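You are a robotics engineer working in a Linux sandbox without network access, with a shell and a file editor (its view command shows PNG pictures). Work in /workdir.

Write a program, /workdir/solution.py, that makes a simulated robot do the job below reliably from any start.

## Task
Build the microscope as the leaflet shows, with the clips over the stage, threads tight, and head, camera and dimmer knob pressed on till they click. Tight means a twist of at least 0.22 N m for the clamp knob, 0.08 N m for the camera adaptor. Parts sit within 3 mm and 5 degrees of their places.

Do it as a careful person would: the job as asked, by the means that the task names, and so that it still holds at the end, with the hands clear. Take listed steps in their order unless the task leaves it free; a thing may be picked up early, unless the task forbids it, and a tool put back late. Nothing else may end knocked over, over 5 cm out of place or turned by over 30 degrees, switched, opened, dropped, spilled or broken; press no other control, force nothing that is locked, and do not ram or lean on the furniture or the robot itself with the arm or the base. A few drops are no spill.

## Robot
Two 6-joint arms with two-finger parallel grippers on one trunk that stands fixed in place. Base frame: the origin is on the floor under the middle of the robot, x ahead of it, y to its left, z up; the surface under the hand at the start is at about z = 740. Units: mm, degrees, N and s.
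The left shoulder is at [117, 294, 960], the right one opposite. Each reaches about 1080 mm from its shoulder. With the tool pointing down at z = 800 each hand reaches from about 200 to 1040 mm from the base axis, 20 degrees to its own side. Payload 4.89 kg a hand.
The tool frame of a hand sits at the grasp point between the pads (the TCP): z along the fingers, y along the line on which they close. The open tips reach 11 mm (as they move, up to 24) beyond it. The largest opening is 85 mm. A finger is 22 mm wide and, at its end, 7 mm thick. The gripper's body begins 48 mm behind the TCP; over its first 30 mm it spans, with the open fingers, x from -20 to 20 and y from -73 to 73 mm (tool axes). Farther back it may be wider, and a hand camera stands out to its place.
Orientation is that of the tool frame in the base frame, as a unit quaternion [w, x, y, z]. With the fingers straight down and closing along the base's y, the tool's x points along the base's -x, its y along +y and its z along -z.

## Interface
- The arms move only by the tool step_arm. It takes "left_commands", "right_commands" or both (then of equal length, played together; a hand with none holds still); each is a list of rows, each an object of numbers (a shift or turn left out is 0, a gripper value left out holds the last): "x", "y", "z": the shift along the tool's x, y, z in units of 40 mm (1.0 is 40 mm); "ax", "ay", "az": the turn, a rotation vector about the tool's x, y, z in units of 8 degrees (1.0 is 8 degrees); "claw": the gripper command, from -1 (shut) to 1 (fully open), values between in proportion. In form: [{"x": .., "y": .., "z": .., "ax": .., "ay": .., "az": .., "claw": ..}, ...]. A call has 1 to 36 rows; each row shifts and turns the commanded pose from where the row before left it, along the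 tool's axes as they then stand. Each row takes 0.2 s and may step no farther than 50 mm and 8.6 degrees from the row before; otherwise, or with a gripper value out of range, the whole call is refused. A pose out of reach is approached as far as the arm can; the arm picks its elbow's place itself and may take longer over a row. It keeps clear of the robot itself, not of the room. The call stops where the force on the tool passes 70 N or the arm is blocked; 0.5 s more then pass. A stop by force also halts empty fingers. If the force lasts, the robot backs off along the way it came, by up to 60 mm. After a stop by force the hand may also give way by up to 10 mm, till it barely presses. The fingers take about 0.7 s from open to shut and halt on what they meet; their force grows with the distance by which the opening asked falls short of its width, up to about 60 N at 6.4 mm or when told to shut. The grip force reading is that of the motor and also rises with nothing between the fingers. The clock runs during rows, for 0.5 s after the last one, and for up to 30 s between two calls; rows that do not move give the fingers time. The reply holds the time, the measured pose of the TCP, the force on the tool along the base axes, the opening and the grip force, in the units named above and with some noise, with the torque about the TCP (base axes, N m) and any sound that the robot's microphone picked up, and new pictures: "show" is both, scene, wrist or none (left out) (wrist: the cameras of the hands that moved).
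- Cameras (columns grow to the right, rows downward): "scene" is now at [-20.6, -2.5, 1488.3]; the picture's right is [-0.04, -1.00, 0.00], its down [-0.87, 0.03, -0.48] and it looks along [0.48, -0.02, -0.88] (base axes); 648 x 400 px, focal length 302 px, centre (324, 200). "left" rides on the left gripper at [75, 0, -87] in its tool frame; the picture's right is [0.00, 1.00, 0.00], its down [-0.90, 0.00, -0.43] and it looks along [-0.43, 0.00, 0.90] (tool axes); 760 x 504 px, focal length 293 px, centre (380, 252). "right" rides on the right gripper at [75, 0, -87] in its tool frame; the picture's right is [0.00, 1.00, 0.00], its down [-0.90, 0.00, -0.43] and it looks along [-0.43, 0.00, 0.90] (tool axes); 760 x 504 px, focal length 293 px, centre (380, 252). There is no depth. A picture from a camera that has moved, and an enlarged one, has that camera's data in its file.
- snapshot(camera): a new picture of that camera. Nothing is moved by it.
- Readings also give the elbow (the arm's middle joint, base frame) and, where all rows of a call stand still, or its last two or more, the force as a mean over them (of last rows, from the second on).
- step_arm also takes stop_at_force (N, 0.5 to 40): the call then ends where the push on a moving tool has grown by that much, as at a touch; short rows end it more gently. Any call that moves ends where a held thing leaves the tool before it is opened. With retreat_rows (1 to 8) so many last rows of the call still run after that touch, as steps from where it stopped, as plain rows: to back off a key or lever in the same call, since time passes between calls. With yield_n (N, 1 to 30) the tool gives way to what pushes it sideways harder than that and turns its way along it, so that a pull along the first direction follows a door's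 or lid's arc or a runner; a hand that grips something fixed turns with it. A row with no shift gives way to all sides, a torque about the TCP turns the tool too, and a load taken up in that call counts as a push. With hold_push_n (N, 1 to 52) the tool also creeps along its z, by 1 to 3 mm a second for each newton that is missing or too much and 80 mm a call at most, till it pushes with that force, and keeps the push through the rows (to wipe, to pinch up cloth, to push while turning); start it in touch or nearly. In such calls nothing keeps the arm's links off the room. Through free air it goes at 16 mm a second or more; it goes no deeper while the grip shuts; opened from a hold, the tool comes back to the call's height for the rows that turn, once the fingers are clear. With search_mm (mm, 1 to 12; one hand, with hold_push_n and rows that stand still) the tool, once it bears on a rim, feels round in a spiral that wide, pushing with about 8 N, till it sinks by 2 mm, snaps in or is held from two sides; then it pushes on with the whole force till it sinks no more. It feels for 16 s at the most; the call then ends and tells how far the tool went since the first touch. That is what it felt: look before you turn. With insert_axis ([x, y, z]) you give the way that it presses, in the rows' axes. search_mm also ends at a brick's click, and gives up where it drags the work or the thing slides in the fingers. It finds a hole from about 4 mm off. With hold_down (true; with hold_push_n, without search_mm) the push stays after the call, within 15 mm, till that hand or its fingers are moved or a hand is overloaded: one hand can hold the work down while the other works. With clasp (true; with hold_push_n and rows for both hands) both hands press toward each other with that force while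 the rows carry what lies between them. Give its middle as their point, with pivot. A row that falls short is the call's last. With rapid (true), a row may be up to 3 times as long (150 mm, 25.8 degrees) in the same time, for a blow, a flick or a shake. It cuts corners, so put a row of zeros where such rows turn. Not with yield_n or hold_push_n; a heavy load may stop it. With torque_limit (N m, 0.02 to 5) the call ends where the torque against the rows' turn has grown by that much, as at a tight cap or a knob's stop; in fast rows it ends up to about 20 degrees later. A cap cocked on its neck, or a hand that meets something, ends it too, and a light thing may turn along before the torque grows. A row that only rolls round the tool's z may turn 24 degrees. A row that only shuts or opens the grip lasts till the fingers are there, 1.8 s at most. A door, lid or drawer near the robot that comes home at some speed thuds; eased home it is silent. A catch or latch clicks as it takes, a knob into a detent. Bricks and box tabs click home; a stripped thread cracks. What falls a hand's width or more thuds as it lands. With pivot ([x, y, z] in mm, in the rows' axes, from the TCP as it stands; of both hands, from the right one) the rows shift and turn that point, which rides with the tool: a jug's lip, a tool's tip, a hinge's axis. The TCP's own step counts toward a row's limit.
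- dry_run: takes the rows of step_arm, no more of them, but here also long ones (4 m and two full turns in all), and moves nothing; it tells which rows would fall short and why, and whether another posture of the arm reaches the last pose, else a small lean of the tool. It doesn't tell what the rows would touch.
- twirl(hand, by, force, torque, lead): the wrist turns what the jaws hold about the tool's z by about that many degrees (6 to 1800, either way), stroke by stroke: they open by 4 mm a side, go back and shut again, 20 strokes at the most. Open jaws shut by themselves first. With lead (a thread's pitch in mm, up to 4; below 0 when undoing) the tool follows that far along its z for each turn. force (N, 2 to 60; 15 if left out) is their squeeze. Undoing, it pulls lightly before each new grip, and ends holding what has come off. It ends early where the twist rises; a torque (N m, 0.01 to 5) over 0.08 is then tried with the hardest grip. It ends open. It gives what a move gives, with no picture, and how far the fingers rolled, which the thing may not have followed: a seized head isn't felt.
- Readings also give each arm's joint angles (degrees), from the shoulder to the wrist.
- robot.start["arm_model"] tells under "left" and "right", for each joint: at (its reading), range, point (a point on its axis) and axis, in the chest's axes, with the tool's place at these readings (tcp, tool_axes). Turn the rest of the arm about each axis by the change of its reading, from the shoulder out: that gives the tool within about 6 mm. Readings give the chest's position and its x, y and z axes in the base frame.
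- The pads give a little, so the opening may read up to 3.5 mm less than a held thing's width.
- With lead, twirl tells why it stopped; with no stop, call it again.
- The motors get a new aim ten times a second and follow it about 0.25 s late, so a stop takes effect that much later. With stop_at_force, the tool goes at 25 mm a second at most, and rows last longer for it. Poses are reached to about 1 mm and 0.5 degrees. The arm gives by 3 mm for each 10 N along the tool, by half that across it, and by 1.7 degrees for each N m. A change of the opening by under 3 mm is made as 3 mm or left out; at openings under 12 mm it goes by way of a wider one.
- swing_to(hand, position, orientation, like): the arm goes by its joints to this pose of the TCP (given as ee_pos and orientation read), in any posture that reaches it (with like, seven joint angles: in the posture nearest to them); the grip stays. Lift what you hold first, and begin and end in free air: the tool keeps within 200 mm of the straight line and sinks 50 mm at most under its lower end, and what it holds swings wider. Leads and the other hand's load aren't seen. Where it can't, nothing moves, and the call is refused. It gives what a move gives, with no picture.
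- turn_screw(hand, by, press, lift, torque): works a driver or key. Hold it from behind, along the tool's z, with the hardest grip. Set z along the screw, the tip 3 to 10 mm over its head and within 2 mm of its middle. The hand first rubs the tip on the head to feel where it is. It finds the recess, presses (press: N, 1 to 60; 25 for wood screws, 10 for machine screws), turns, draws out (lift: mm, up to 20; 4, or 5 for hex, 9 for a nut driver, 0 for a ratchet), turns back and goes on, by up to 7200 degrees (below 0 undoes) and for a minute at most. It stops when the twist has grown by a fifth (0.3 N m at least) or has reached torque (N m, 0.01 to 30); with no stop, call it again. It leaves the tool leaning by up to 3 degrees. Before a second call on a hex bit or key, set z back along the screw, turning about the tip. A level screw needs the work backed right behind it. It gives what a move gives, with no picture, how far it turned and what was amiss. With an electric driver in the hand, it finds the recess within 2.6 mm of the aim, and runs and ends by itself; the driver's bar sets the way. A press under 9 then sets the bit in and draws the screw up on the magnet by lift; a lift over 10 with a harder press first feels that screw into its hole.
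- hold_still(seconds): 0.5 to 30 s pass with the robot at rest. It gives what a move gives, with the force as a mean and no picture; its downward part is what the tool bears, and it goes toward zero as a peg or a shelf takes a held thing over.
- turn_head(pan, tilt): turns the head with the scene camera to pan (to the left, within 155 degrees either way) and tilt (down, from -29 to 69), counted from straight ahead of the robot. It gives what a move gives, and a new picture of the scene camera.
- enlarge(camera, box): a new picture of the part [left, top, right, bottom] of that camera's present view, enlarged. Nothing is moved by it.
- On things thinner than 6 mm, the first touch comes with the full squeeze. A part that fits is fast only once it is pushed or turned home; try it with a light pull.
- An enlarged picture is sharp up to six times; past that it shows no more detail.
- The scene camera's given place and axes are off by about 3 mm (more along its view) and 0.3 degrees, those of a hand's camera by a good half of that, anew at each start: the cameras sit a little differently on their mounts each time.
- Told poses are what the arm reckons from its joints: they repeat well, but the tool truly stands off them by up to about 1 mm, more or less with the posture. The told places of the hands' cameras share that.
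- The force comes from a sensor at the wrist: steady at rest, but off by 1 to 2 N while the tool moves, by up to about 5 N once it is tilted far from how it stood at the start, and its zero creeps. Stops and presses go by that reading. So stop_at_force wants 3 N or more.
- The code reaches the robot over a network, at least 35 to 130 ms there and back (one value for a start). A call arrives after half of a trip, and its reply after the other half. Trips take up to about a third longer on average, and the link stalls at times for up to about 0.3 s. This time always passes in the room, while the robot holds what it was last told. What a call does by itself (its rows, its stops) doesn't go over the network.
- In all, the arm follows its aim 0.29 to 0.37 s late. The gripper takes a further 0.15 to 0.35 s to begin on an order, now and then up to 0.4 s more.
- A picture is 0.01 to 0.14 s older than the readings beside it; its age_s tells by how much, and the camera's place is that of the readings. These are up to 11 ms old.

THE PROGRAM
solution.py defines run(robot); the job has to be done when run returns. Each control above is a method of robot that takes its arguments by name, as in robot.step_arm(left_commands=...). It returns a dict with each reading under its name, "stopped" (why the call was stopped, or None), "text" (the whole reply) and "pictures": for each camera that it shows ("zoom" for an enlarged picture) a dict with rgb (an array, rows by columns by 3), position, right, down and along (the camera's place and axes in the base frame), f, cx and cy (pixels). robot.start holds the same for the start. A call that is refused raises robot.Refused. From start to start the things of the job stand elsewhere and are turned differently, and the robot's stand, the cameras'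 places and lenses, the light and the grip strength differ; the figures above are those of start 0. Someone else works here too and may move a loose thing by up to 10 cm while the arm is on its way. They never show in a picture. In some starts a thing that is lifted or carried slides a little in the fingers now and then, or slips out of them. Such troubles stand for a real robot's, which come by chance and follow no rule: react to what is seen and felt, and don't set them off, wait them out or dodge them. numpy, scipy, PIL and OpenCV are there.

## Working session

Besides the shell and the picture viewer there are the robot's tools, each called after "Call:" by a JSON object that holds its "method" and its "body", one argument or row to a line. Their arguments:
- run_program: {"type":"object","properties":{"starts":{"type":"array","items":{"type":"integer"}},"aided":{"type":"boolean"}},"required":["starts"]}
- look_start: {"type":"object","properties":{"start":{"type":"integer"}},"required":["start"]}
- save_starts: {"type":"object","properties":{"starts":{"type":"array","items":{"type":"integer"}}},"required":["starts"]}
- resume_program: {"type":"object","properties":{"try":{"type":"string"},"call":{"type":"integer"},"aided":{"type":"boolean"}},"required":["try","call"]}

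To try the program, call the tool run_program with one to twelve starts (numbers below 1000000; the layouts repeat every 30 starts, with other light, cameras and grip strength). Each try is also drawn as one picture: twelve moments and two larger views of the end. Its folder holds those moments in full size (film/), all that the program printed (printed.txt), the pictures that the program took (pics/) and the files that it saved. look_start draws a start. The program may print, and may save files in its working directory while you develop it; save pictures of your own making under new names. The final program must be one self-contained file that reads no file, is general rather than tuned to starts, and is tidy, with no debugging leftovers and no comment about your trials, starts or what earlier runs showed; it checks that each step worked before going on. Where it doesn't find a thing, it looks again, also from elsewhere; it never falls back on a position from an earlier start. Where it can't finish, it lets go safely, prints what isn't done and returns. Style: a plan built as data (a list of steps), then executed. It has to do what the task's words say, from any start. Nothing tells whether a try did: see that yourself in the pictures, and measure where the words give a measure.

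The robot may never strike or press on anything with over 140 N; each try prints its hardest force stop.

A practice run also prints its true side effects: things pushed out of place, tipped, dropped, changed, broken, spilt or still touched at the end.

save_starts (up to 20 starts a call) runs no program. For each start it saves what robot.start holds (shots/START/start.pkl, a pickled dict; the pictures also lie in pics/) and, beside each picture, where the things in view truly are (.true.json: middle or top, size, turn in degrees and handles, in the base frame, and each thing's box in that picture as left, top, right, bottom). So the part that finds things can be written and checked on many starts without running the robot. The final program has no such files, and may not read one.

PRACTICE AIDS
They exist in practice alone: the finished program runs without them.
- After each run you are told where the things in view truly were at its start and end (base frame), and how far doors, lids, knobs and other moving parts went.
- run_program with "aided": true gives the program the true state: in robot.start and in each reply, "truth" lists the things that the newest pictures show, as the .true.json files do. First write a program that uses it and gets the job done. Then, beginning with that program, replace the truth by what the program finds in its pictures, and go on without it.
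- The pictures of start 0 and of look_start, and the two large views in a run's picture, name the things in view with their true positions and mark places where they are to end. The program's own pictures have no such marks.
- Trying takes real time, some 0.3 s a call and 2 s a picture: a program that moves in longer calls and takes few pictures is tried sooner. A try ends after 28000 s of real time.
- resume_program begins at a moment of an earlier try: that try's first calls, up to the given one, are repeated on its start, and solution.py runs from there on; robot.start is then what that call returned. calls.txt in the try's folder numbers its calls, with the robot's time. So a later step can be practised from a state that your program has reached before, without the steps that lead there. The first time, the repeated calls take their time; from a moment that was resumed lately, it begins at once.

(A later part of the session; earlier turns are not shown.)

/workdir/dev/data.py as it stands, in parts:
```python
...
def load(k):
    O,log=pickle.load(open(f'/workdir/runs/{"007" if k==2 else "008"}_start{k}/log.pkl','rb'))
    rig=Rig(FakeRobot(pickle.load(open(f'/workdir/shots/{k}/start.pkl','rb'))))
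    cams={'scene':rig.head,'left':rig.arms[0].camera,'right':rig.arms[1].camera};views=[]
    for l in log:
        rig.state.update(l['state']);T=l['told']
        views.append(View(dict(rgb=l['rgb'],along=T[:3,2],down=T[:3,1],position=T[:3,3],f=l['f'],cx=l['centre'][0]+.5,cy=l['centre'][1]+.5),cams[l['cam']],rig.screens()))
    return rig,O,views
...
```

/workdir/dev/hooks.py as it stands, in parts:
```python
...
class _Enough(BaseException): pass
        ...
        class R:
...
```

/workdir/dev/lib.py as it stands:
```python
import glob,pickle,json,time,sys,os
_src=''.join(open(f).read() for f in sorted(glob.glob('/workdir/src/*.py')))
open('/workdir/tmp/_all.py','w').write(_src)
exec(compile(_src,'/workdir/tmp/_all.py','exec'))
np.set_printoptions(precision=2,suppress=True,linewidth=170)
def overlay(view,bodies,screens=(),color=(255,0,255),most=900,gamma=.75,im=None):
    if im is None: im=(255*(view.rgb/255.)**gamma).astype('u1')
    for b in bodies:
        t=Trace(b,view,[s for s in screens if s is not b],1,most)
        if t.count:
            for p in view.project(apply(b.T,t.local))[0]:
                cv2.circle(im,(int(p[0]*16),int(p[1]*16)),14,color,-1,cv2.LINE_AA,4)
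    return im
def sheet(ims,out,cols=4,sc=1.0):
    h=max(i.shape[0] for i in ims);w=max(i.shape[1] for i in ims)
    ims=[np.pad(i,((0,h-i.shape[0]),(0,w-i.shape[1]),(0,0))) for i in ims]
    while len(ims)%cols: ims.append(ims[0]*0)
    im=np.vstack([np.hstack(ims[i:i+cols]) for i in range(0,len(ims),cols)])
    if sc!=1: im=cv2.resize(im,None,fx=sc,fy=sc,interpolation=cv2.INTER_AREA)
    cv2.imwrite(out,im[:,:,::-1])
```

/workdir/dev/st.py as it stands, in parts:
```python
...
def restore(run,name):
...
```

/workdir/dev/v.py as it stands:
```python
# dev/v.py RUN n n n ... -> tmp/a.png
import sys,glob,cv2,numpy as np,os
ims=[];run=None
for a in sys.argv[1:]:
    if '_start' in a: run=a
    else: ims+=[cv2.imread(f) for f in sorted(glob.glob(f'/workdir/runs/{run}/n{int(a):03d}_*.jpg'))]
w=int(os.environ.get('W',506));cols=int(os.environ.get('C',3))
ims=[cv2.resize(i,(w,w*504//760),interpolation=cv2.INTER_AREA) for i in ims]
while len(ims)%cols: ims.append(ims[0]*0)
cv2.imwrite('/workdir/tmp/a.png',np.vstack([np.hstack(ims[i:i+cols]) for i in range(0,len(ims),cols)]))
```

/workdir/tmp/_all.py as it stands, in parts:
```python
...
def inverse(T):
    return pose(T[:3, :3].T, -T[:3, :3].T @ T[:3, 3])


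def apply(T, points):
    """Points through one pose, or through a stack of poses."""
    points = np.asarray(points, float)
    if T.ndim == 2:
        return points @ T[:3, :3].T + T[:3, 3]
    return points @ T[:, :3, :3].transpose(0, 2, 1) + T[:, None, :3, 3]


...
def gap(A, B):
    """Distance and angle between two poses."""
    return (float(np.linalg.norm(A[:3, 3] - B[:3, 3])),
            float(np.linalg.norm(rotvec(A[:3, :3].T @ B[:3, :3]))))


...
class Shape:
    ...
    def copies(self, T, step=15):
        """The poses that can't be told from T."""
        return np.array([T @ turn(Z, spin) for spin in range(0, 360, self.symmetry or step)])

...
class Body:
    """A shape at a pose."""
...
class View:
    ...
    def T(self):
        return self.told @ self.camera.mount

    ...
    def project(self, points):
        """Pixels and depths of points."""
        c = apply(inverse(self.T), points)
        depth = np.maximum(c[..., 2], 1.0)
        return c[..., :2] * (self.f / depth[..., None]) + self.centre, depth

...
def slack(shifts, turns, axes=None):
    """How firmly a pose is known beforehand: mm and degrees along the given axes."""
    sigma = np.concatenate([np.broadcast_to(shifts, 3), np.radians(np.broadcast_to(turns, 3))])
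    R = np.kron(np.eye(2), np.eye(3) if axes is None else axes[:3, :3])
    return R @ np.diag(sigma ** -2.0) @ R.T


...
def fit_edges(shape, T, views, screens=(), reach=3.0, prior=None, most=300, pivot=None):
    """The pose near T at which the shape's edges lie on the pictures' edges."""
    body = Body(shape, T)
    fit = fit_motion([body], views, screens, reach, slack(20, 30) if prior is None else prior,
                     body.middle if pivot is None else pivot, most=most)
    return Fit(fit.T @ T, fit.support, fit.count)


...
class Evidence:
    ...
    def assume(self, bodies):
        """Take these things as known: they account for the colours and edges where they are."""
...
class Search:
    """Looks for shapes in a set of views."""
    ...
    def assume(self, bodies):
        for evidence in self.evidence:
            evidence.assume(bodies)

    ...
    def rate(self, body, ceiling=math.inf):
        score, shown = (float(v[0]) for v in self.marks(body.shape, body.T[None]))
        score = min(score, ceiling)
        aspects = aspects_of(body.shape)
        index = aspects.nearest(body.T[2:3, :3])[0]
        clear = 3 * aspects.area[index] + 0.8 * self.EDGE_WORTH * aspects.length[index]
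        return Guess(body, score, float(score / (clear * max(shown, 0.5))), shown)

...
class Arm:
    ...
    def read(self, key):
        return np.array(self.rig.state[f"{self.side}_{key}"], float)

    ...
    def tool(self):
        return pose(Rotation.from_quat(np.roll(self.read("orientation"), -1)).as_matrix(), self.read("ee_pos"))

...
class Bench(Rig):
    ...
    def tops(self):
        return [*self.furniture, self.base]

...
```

```bash
cd /workdir && W=640 C=2 python dev/v.py 016_start7 8 && cat > dev/t2.py <<'E'
exec(open('/workdir/dev/st.py').read())
import re,collections
res=collections.defaultdict(lambda:([],[]))
for run in sys.argv[1:]:
    txt=open(f'runs/{run}/log.txt').read()
    for l in txt.split('\n'):
        kind='check' if 's check ' in l else 'load' if 's load ' in l else None
        if not kind: continue
        n=int(re.search(r'\[(\d+)\]$',l).group(1));job=restore(run,f'n{n:03d}');b=job.noted[0];step=job.todo[0];seat=job.seat(step)
        known=[*job.furniture,*job.built.values()]
        s=Search(job.views,job.tops())
        if kind=='check':
            s.assume(known);g=s.rate(b);sup=max(eval(re.search(r'check (\[[^\]]*\])',l).group(1)))
            res[step.shape.name][0].append((round(g.merit,2),sup,run[-2:],n))
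        else:
            seat=min(step.shape.copies(seat),key=lambda T:gap(T,b.T)[1]);pv=apply(seat,(step.axis,0,0))
            f=fit_edges(b.shape,seat,job.views,job.noted,3.0,slack((.5,.5,1.5),(.7,.7,1.5)),pivot=pv)
            s.assume(known+[b]);g=s.rate(Body(b.shape,f.T))
            res[step.shape.name][1].append((round(g.merit,2),round(f.support,2),round(float(apply(f.T,(step.axis,0,0))[2]-pv[2]),1)))
pickle.dump(dict(res),open('tmp/res_%s.pkl'%sys.argv[1],'wb'))
E
(OMP_NUM_THREADS=1 python dev/t2.py 016_start7 016_start8 016_start9 016_start11 016_start12 & OMP_NUM_THREADS=1 python dev/t2.py 015_start1 015_start2 015_start4 015_start5 015_start6 013_start0 013_start3; wait); python - <<'E'
import pickle
a=pickle.load(open('/workdir/tmp/res_016_start7.pkl','rb'));b=pickle.load(open('/workdir/tmp/res_015_start1.pkl','rb'))
for k in a:
    p=sorted(a[k][0]+b[k][0]);n=sorted(a[k][1]+b[k][1],key=lambda x:-x[1])
    print(k,'POS',p[:3],'med',p[len(p)//2][0],'| NEG',n[:3],'maxmerit',max(x[0] for x in n))
E
```

```text
dimmer knob POS [(0.62, 0.56, 't3', 4), (0.66, 0.49, 't0', 6), (0.68, 0.54, 't3', 5)] med 0.73 | NEG [(-0.72, 0.06, 0.2), (-0.7, 0.06, 0.3), (-0.69, 0.05, 2.4)] maxmerit -0.62
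stage plate POS [(-0.62, 0.33, 't7', 8), (0.02, 0.5, '11', 8), (0.34, 0.5, 't5', 11)] med 0.4 | NEG [(-0.63, 0.15, -0.8), (-0.57, 0.13, -0.5), (-0.23, 0.13, 0.2)] maxmerit -0.23
stage clip POS [(-0.06, 0.27, 't3', 13), (-0.05, 0.26, '11', 18), (0.04, 0.42, 't2', 12)] med 0.21 | NEG [(-0.24, 0.11, 2.5), (-0.42, 0.09, 1.9), (-0.35, 0.09, 3.2)] maxmerit -0.22
long spacer POS [(0.49, 0.47, 't7', 30), (0.51, 0.46, 't5', 31), (0.51, 0.47, 't1', 27)] med 0.75 | NEG [(0.0, 0.73, 0.1), (0.0, 0.64, -0.3), (0.0, 0.58, 0.9)] maxmerit 0.0
ring light POS [(0.28, 0.46, '12', 32), (0.28, 0.47, 't6', 30), (0.28, 0.52, 't7', 34)] med 0.32 | NEG [(-0.65, 0.14, 2.0), (-0.1, 0.13, 0.2), (-0.45, 0.13, 0.0)] maxmerit 0.0
short spacer POS [(-0.17, 0.4, '12', 36), (0.35, 0.45, 't1', 35), (0.36, 0.37, 't3', 36)] med 0.39 | NEG [(0.0, 0.26, -1.9), (-0.01, 0.23, -0.3), (-0.52, 0.2, -1.7)] maxmerit 0.0
focus arm POS [(0.41, 0.41, 't2', 40), (0.43, 0.42, '12', 43), (0.45, 0.42, 't6', 39)] med 0.48 | NEG [(-0.52, 0.14, 0.1), (-0.31, 0.14, -0.1), (-0.17, 0.14, -0.3)] maxmerit -0.12
column washer POS [(0.31, 0.5, 't4', 44), (0.37, 0.46, 't2', 44), (0.38, 0.43, 't3', 44)] med 0.49 | NEG [(-0.65, 0.11, -1.2), (-0.67, 0.09, 0.8), (-0.69, 0.08, 1.8)] maxmerit -0.6
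clamp knob POS [(0.58, 0.31, 't1', 47), (0.64, 0.3, '11', 46), (0.64, 0.39, 't4', 50)] med 0.71 | NEG [(-0.66, 0.19, 0.5), (-0.65, 0.18, 0.5), (-0.65, 0.18, 0.5)] maxmerit -0.49
zoom body POS [(0.22, 0.37, '12', 57), (0.35, 0.37, 't3', 52), (0.36, 0.33, '11', 50)] med 0.4 | NEG [(-0.14, 0.27, 2.0), (-0.19, 0.27, 2.0), (-0.59, 0.25, 2.1)] maxmerit 0.01
head POS [(0.17, 0.35, 't6', 56), (0.18, 0.37, 't1', 56), (0.19, 0.34, 't1', 55)] med 0.21 | NEG [(-0.13, 0.14, 1.6), (-0.25, 0.13, 2.1), (-0.15, 0.13, 1.9)] maxmerit -0.12
camera adaptor POS [(0.26, 0.51, 't7', 75), (0.28, 0.41, 't2', 63), (0.29, 0.49, 't3', 63)] med 0.35 | NEG [(-0.54, 0.13, 2.8), (-0.29, 0.13, 2.9), (-0.43, 0.11, 0.8)] maxmerit -0.29
camera POS [(0.5, 0.46, 't8', 73), (0.53, 0.45, 't8', 72), (0.54, 0.41, 't9', 76)] med 0.62 | NEG [(-0.55, 0.32, 2.6), (-0.49, 0.31, 2.7), (-0.54, 0.29, 2.7)] maxmerit -0.49
eye tube POS [(0.37, 0.51, 't9', 80), (0.39, 0.43, 't8', 77), (0.4, 0.54, 't0', 76)] med 0.55 | NEG [(-0.39, 0.17, 1.0), (-0.52, 0.17, 0.6), (-0.54, 0.15, 1.2)] maxmerit -0.13
eyepiece POS [(-0.03, 0.5, '12', 89), (0.28, 0.65, 't2', 84), (0.34, 0.54, 't3', 85)] med 0.49 | NEG [(-0.64, 0.21, 0.1), (-0.46, 0.18, 0.5), (-0.51, 0.18, 1.3)] maxmerit -0.23
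eye cup POS [(-0.09, 0.11, '12', 99), (-0.08, 0.17, '12', 100), (0.02, 0.25, 't6', 89)] med 0.41 | NEG [(-0.62, 0.13, 1.8), (-0.66, 0.12, 0.7), (-0.39, 0.11, 0.6)] maxmerit -0.26
```

View /workdir/tmp/a.png

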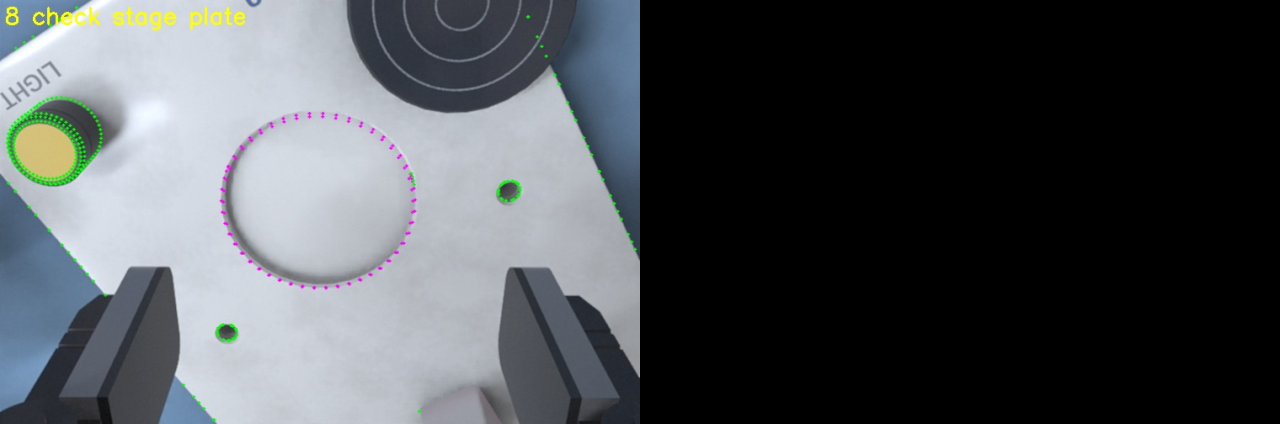

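```bash
cd /workdir && python - <<'E'
import cv2,numpy as np,glob
ims=[]
for run,n in (('016_start11',8),('016_start12',36),('016_start12',89),('016_start11',18)):
    for f in sorted(glob.glob(f'runs/{run}/n{n:03d}_*.jpg')): ims.append(cv2.resize(cv2.imread(f),(450,298)))
while len(ims)%4: ims.append(ims[0]*0)
cv2.imwrite('tmp/a.png',np.vstack([np.hstack(ims[i:i+4]) for i in range(0,len(ims),4)]))
E
awk '/^== 19 /,0' runs/016_start12/log.txt | cut -c1-200 | sed -E 's/  +/ /g' | grep -v "track\|line up"; awk '/^== 3 /,/^== 4 /' runs/016_start12/log.txt | cut -c1-200 | sed -E 's/  +/ /g'| grep -v "track\|line up"
```

```text
== 19 right eye cup call 747 t 1787 real 3494
 1803s inspect True [ 276.8 -262.2 758.5] 0.90 ERR [-0.1 -1.2 -0.5] tilt 1 0 [96]
 1803s move left w 35 open 49.00 cost 8.09 slants [16. 15.] tip [-1.4 0.6 6.6] cam 8 to [379. -59. 973.] 0
 1820s hover 0.60 [ 0.23 1.5 -0.14] 0.34 ERR [ 0. 0.2 -0.7] tilt 1 0 [97]
 1825s grip 30.00 35 3.5 [-1.5 0.9 0.4]
 1836s load [0.19, 0.16, 0.16, 0.18, 0.25, 0.17, 0.27, 0.1, 0.11, 0.1, 0.08, 0.1] 418 [ 0.22 -1.94 0.41] [-0.21 -0.08 1.02] ERR [ 0.3 -1.9 -0.2] tilt 0 1 PRIOR [ 0.1 0. -0.6] [98]
 # 770 step_arm 5 | stopped in row 6 (left hand): the held thing left the tool; the commanded pose is now the measured one
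 1841s TROUBLE the eye cup slipped out of the left hand
 1844s check [0.09, 0.11, 0.08] 531 [-0.15 0.03 3.62] [-0.03 -0.06 -0. ] lean 0.15 7.03 ERR [ 0.5 -3.1 0.2] tilt 0 21 [99]
 1852s check [0.14, 0.15, 0.17] 245 [ 0.41 -0.16 9.27] [ 0.23 0.26 -0. ] lean 0.31 6.81 ERR [-0.2 -3. 5.8] tilt 0 21 [100]
 1852s move right w 35 open 49.00 cost 5.17 slants [7. 0.] tip [0. 0. 5.1] cam 24 to [379. -59. 973.] 0
 1865s hover 0.17 [ 0.6 0.4 -0.35] 0.11 ERR [-0.5 0.6 5.5] tilt 7 21 [101]
 1870s grip 34.80 35 25.4 [-0.5 0.1 0.2]
 1880s load [0.13, 0.13, 0.14, 0.15, 0.12, 0.14, 0.14, 0.18, 0.19, 0.11, 0.09, 0.08] 455 [ 0.75 -1.76 -5.69] [-0.35 -1.52 -0.09] ERR [ 0.8 -0.7 -0.8] tilt 2 13 PRIOR [-0. 1. 4.9] [102]
 1884s touch 10.27 8.70 [-0.1 0.7 1.4]
 # 796 step_arm 10 3 | the right tool went since the first touch: [0.0, 1.1, -6.3] / stopped in row 3 (right hand): it sank and bears again, or is held from two sides; the commanded pose is now the 
 1887s searched 2.97 [-0.3 1.9 1.9]
 1889s down 2.88 [0.5 1.4 1.4]
 # 798 step_arm 10 6 | the right tool went since the first touch: [2.8, -4.8, -2.0]
 1906s searched 0.57 [-1.1 4.2 6.5]
 1908s down 0.07 [0.2 2. 2.1]
 1911s check [0.56, 0.56, 0.14] 523 [ 0.85 -0.81 -0.4 ] [0.4 0.19 0.08] lean 0.57 0.52 ERR [-0.2 -1.7 -0.8] tilt 0 0 [103]
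end real 3868 cpu 228 521 MB
== 3 right stage clip call 153 t 322 real 552
 331s inspect True [260.3 287.2 758.1] 88.30 ERR [4.1 4.4 1.7] tilt 88 90 [15]
 331s move right w 1.20 open 15.20 cost 12.13 slants [14. 29.] tip [19. 0.3 23.7] cam -18 to [ 695. -259. 756.] 89
 350s hover 0.30 [-0.41 -0.13 -0. ] 0.38 ERR [3.7 4.5 1.7] tilt 88 90 [16]
 355s grip 1.10 1.20 35.6 [-0.5 0.1 0.5]
 377s inspect True [ 699. -291.3 757.9] 31.00 ERR [ 0.6 -1. 9.3] tilt 31 31 [17]
 377s move right w 14.40 open 28.40 cost 6.54 slants [16. 15.] tip [ 2.9 -0.6 24.8] cam 106 to [421. -75. 757.] 0
 382s hover 0.27 [-0.43 0.25 -0.2 ] 0.12 ERR [ 0.3 -0.7 9.1] tilt 31 31 [18]
 385s TROUBLE the fingers met something on their way to the stage clip
 391s inspect True [ 698.8 -290.9 757.7] 31.70 ERR [ 0.4 -0.6 9.1] tilt 32 31 [19]
 391s move right w 14.40 open 28.40 cost 6.58 slants [17. 15.] tip [ 2.9 -0.6 24.8] cam -74 to [421. -75. 757.] 0
 397s hover 0.38 [ 0. -0.02 -0.32] 0.35 ERR [ 0.3 -0.6 9. ] tilt 31 31 [20]
 399s TROUBLE the fingers met something on their way to the stage clip
 stock 17 of 17 t 459 [('camera adaptor', 425, -279, 762, 90), ('eye cup', 210, -123, 754, 25), ('stage clip', 699, -290, 756, 32)] ['scrap tray', 'head rack', 'tube rack', 'eyepiece rack', 'clip rack
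 483s inspect True [ 699. -291.1 757.7] 30.90 ERR [ 0.7 -0.8 9.1] tilt 31 31 [21]
 483s move right w 14.40 open 28.40 cost 9.46 slants [30. 15.] tip [-0.4 6. 24.8] cam -149 to [421. -75. 757.] 0
 490s hover 0.39 [ 0.12 0.12 -0.2 ] 0.57 ERR [ 0.8 -0.6 8.9] tilt 31 31 [22]
 496s grip 14.10 14.40 30.8 [ 0.2 -0.3 0.5]
 512s load [0.36, 0.35, 0.29, 0.36, 0.34, 0.35, 0.36, 0.21, 0.13, 0.16, 0.16, 0.13] 498 [-1.14 -1.51 0.12] [ 0.04 -0.67 1.74] ERR [-0.2 -0.6 -0.3] tilt 1 1 yaw -1.10 PRIOR [ 0.9 1.1 -0.3] [23]
 518s touch 0.56 14 [-0.2 0.1 -0.1]
 520s down 0.49 [ 0.1 -0.5 0.1]
 523s check [0.35, 0.35, 0.12, 0.14] 536 [-0.09 -0.42 0.36] [-0.37 -0.22 0.68] lean 0.36 1.62 ERR [-0.7 -1.1 -0.5] tilt 0 0 yaw 0.20 [24]
== 4 long spacer call 255 t 523 real 848
```

View /workdir/tmp/a.png

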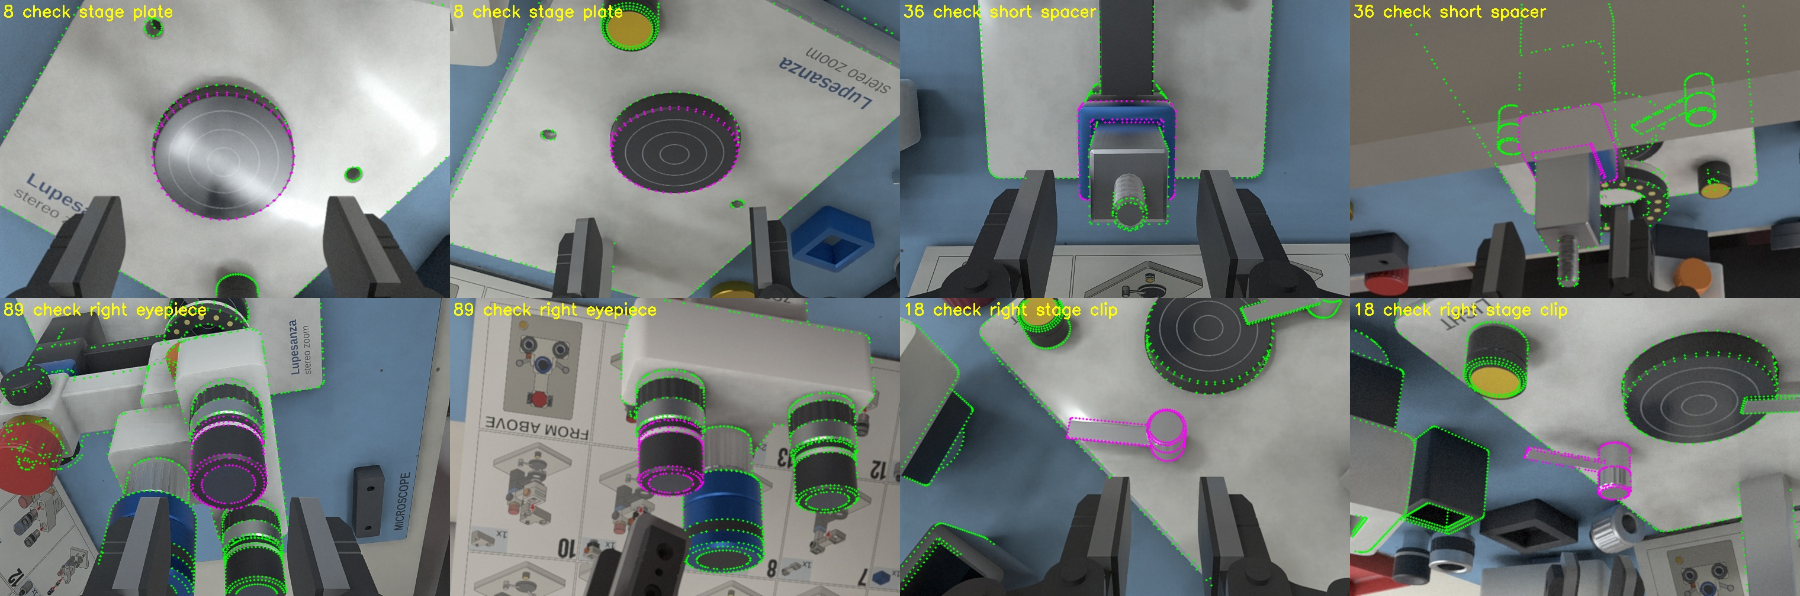

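```bash
cd /workdir && cat > dev/t2.py <<'E'
exec(open('/workdir/dev/st.py').read())
ims=[]
for run,n in (('016_start12',98),('015_start6',97)):
    job=restore(run,f'n{n:03d}')
    for v in job.views:
        c=v.project(job.noted[0].middle)[0].astype(int);im=(255*(v.rgb/255.)**.7).astype('u1');o=overlay(v,[job.noted[0]],most=200)
        for i in (im,o): ims.append(cv2.resize(np.pad(i,((150,150),(150,150),(0,0)))[c[1]+30:c[1]+270,c[0]+30:c[0]+270],(400,400)))
sheet(ims,'tmp/a.png',4)
E
OMP_NUM_THREADS=1 python dev/t2.py; for r in runs/01[356]_start*; do awk '/^== 18/,0' $r/log.txt | grep " load " | sed -E 's/.*load \[([0-9.]+),.*\] [0-9]+ (\[[^]]*\]) \[[^]]*\] ERR/\1 \2 ERR/; s/  +/ /g'; done
```

```text
0.28 [ 0.07 -0.97 -0.53] ERR [-0.2 -0.3 -0.5] tilt 0 1 PRIOR [-0.3 0.6 0.1] [91]
0.27 [ 0.35 0.79 -0.48] ERR [ 0.6 0.9 -0.8] tilt 0 0 PRIOR [ 0.2 0.2 -0.3] [95]
0.27 [ 0.56 0.22 -0.65] ERR [-0.4 -0. -0.5] tilt 0 1 PRIOR [-1. -0.3 0.2] [92]
0.3 [-0.26 0.99 -1.25] ERR [-1.3 -0.8 -1.7] tilt 0 0 PRIOR [-1. -1.8 -0.4] [96]
0.25 [-0.47 -0.43 -0.62] ERR [-1.7 0.8 -0.9] tilt 1 0 PRIOR [-1.3 1.3 -0.3] [88]
0.29 [-0.11 -1.02 -0.68] ERR [-0.8 -0.9 -0.6] tilt 1 1 PRIOR [-0.7 0.1 0.1] [92]
0.27 [-0.01 0.42 -0.35] ERR [-0.2 1.5 -0.2] tilt 0 0 PRIOR [-0.2 1.1 0.1] [88]
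0.29 [ 0.39 -0.36 0.31] ERR [-0.1 -0.3 -0.9] tilt 0 1 PRIOR [-0.5 0.1 -1.2] [92]
0.25 [ 0.69 -1.32 -0.74] ERR [ 1.2 -2.2 -0.5] tilt 0 1 PRIOR [ 0.6 -0.8 0.3] [88]
0.28 [-0.33 -0.07 -0.06] ERR [-0.5 -1. -0.9] tilt 0 1 PRIOR [-0.2 -1. -0.8] [93]
0.27 [ 0.64 1.88 -0.42] ERR [ 1.4 1.2 -0.5] tilt 0 0 PRIOR [ 0.7 -0.7 -0. ] [87]
0.33 [ 1.1 -0.51 -0.45] ERR [ 0.9 0.8 -0.5] tilt 0 0 PRIOR [-0.2 1.2 -0.1] [92]
0.32 [0.05 0.04 0.09] ERR [ 1. -0.5 -0.2] tilt 0 0 PRIOR [ 0.9 -0.5 -0.3] [89]
0.33 [-0.1 -0.49 -0.44] ERR [ 0.9 -0.4 -0.7] tilt 0 0 PRIOR [ 1.1 0. -0.2] [94]
0.3 [ 0.14 0.94 -0.21] ERR [-0.4 0.9 -0. ] tilt 1 2 PRIOR [-0.5 -0.1 0.2] [91]
0.33 [-0.67 0.75 -0.35] ERR [-1.7 -0.5 -0.5] tilt 0 0 PRIOR [-1. -1.2 -0.1] [96]
0.19 [0.15 0.24 0.01] ERR [-0.5 0.5 -1. ] tilt 1 0 PRIOR [-0.6 0.3 -1. ] [88]
0.28 [-2.07 -0.19 0.29] ERR [-1.8 1.7 -0.7] tilt 1 0 PRIOR [ 0.2 1.9 -1. ] [97]
0.26 [-1.02 -0.36 -0.15] ERR [-0.5 -1.3 -0.4] tilt 0 0 PRIOR [ 0.5 -1. -0.2] [88]
0.26 [0.13 0.91 0.25] ERR [-0.2 0.5 -0.5] tilt 0 1 PRIOR [-0.3 -0.4 -0.8] [92]
0.3 [-0.71 0.18 -0.36] ERR [-0.2 -0. -0.6] tilt 1 1 PRIOR [ 0.5 -0.2 -0.2] [94]
0.19 [ 0.22 -1.94 0.41] ERR [ 0.3 -1.9 -0.2] tilt 0 1 PRIOR [ 0.1 0. -0.6] [98]
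0.13 [ 0.75 -1.76 -5.69] ERR [ 0.8 -0.7 -0.8] tilt 2 13 PRIOR [-0. 1. 4.9] [102]
0.27 [ 0.54 0.32 -0.4 ] ERR [-0.9 1. -1.2] tilt 0 1 PRIOR [-1.5 0.7 -0.8] [103]
0.29 [ 0.54 -0.23 -0.48] ERR [ 0. -0.4 -0.7] tilt 1 0 PRIOR [-0.5 -0.2 -0.2] [107]
0.26 [-1.18 -0.34 -1.43] ERR [ 0.9 -0.6 -0.5] tilt 1 1 PRIOR [ 2.1 -0.3 0.9] [92]
0.27 [-0.73 -1.26 0.22] ERR [-0.2 -1.5 -0.4] tilt 0 0 PRIOR [ 0.5 -0.2 -0.6] [96]
0.28 [-0.34 -1.14 -0.29] ERR [-2.2 -0.5 -0.9] tilt 0 1 PRIOR [-1.9 0.7 -0.6] [95]
0.32 [-0.84 0.35 0.24] ERR [-1.9 0. -0.7] tilt 0 1 PRIOR [-1. -0.3 -0.9] [99]
```

View /workdir/tmp/a.png

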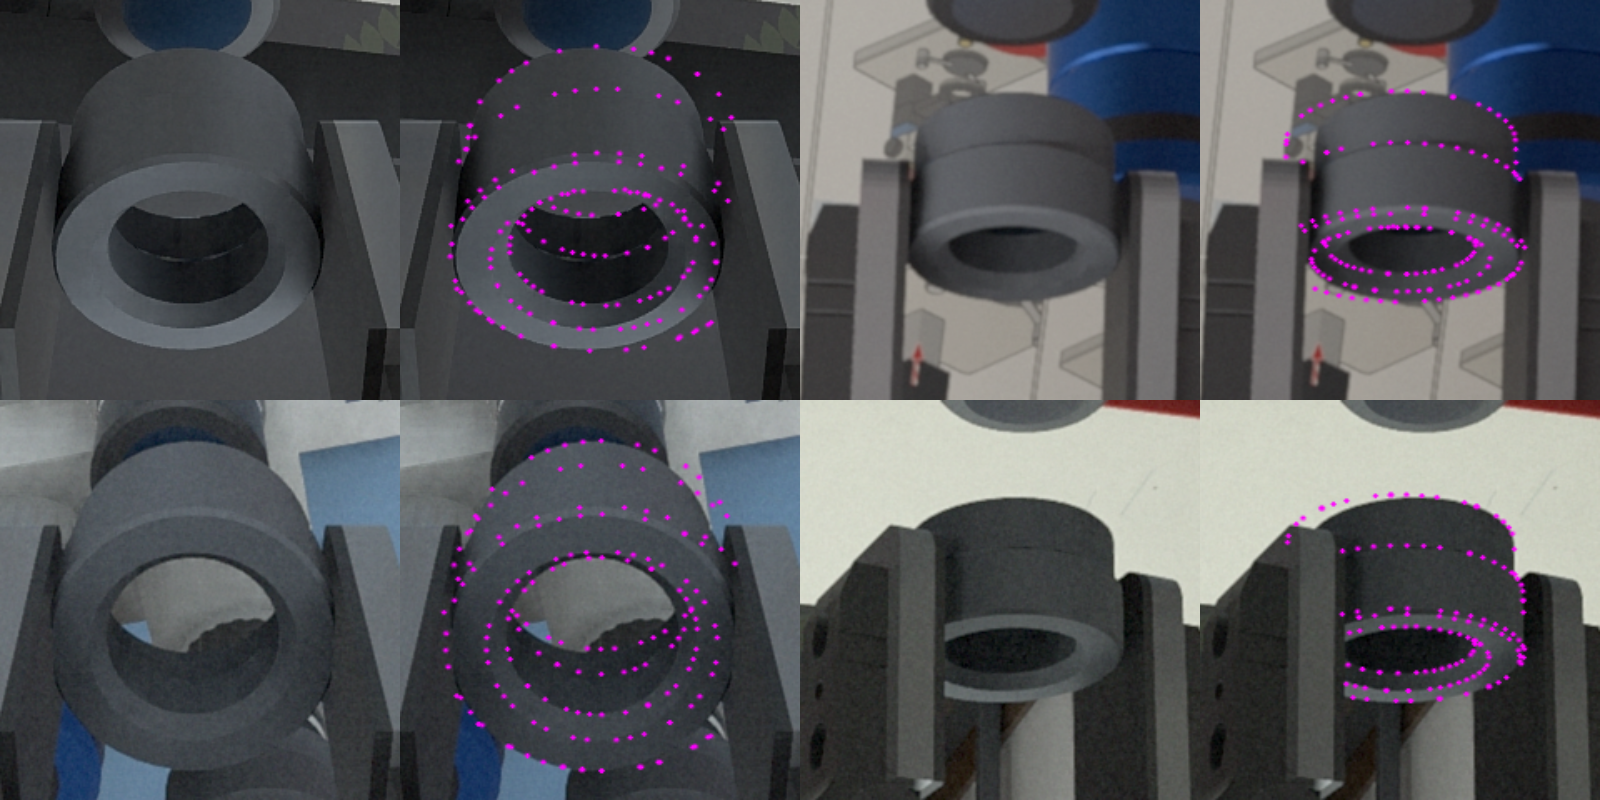

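```bash
cd /workdir && cat > dev/t2.py <<'E'
exec(open('/workdir/dev/st.py').read())
import re
for run in sorted(glob.glob('runs/01[56]_start*')):
    run=os.path.basename(run);txt=open(f'runs/{run}/log.txt').read()
    if '== 18' not in txt: continue
    for l in txt[txt.index('== 18'):].split('\n'):
        if 's load ' not in l: continue
        n=int(re.search(r'\[(\d+)\]$',l).group(1));job=restore(run,f'n{n:03d}');P=pickle.load(open(f'runs/{run}/n{n:03d}.pkl','rb'));b=job.noted[0]
        arm=[a for a in job.arms if a.load][0];tool=P['prior']@inverse(arm.load.T);R=tool[:3,:3]
        f=fit_edges(b.shape,P['prior'],job.views,job.noted[1:],3.0,slack((1,.03,1.2),(.3,.8,.3),tool))
        g=fit_edges(b.shape,P['prior'],job.views,job.noted[1:],3.0,slack((.3,.03,1.2),(.3,.8,.3),tool))
        pm=apply(P['prior'],b.shape.middle)
        print(run,n,'old',R.T@(b.middle-pm),'pinned',R.T@(apply(f.T,b.shape.middle)-pm),round(f.support,2),R.T@(apply(g.T,b.shape.middle)-pm),round(g.support,2))
E
OMP_NUM_THREADS=1 python dev/t2.py
```

```text
015_start1 88 old [-0.96 -1.27  0.51] pinned [-1.01  0.    0.53] 0.2 [-0.19 -0.    1.1 ] 0.19
015_start1 93 old [0.27 0.19 0.06] pinned [0.22 0.01 0.07] 0.26 [0.16 0.01 0.06] 0.25
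015_start2 87 old [-0.16  1.98  0.42] pinned [-0.27  0.    0.49] 0.25 [-0.19 -0.    0.46] 0.25
015_start2 92 old [-0.04  1.21  0.44] pinned [0.2  0.   0.58] 0.22 [0.12 0.   0.57] 0.22
015_start4 89 old [ 0.03 -0.05 -0.09] pinned [ 0.02 -0.   -0.08] 0.31 [ 0.02 -0.   -0.08] 0.31
015_start4 94 old [ 0.22 -0.45  0.44] pinned [ 0.28 -0.01  0.45] 0.27 [ 0.19 -0.01  0.46] 0.27
015_start5 91 old [ 0.04 -0.95  0.21] pinned [-0.38 -0.    0.14] 0.21 [-0.24 -0.    0.12] 0.2
015_start5 96 old [ 0.2 -1.   0.3] pinned [ 0.01 -0.    0.28] 0.23 [ 0.01 -0.    0.28] 0.23
015_start6 88 old [-0.13  0.25  0.03] pinned [-0.1   0.   -0.01] 0.18 [-0.07  0.   -0.01] 0.19
015_start6 97 old [ 0.58  2.   -0.27] pinned [ 0.47  0.   -0.19] 0.28 [ 0.36  0.   -0.17] 0.27
016_start11 88 old [ 0.04 -1.08  0.15] pinned [0.3 0.  0.3] 0.22 [ 0.17 -0.    0.27] 0.22
016_start11 92 old [ 0.2  -0.89 -0.25] pinned [ 0.34 -0.   -0.18] 0.22 [ 0.23 -0.   -0.19] 0.22
016_start12 94 old [-0.47  0.56  0.37] pinned [-0.69  0.    0.58] 0.26 [-0.31  0.    0.36] 0.25
016_start12 98 old [-0.16  1.95 -0.39] pinned [-0.39 -0.   -0.24] 0.18 [-0.2  -0.   -0.25] 0.17
016_start12 102 old [-0.03  1.89  5.7 ] pinned [ 0.79 -0.    2.16] 0.12 [ 0.02 -0.    2.49] 0.12
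016_start7 103 old [-0.24  0.62  0.35] pinned [-0.27  0.    0.4 ] 0.24 [-0.11  0.    0.38] 0.24
016_start7 107 old [-0.25 -0.57  0.44] pinned [-0.26 -0.    0.47] 0.26 [-0.21 -0.    0.47] 0.26
016_start8 92 old [ 0.61 -0.69  1.65] pinned [ 0.65 -0.    1.78] 0.22 [ 0.44 -0.    2.  ] 0.22
016_start8 96 old [-0.96  1.12  0.04] pinned [-1.18 -0.    0.06] 0.18 [-0.17  0.   -0.73] 0.18
016_start9 95 old [-0.1   1.19  0.28] pinned [0.02 0.   0.38] 0.23 [0.02 0.   0.39] 0.23
016_start9 99 old [-0.82 -0.47 -0.02] pinned [-0.79 -0.01 -0.02] 0.27 [-0.48 -0.   -0.09] 0.23
```

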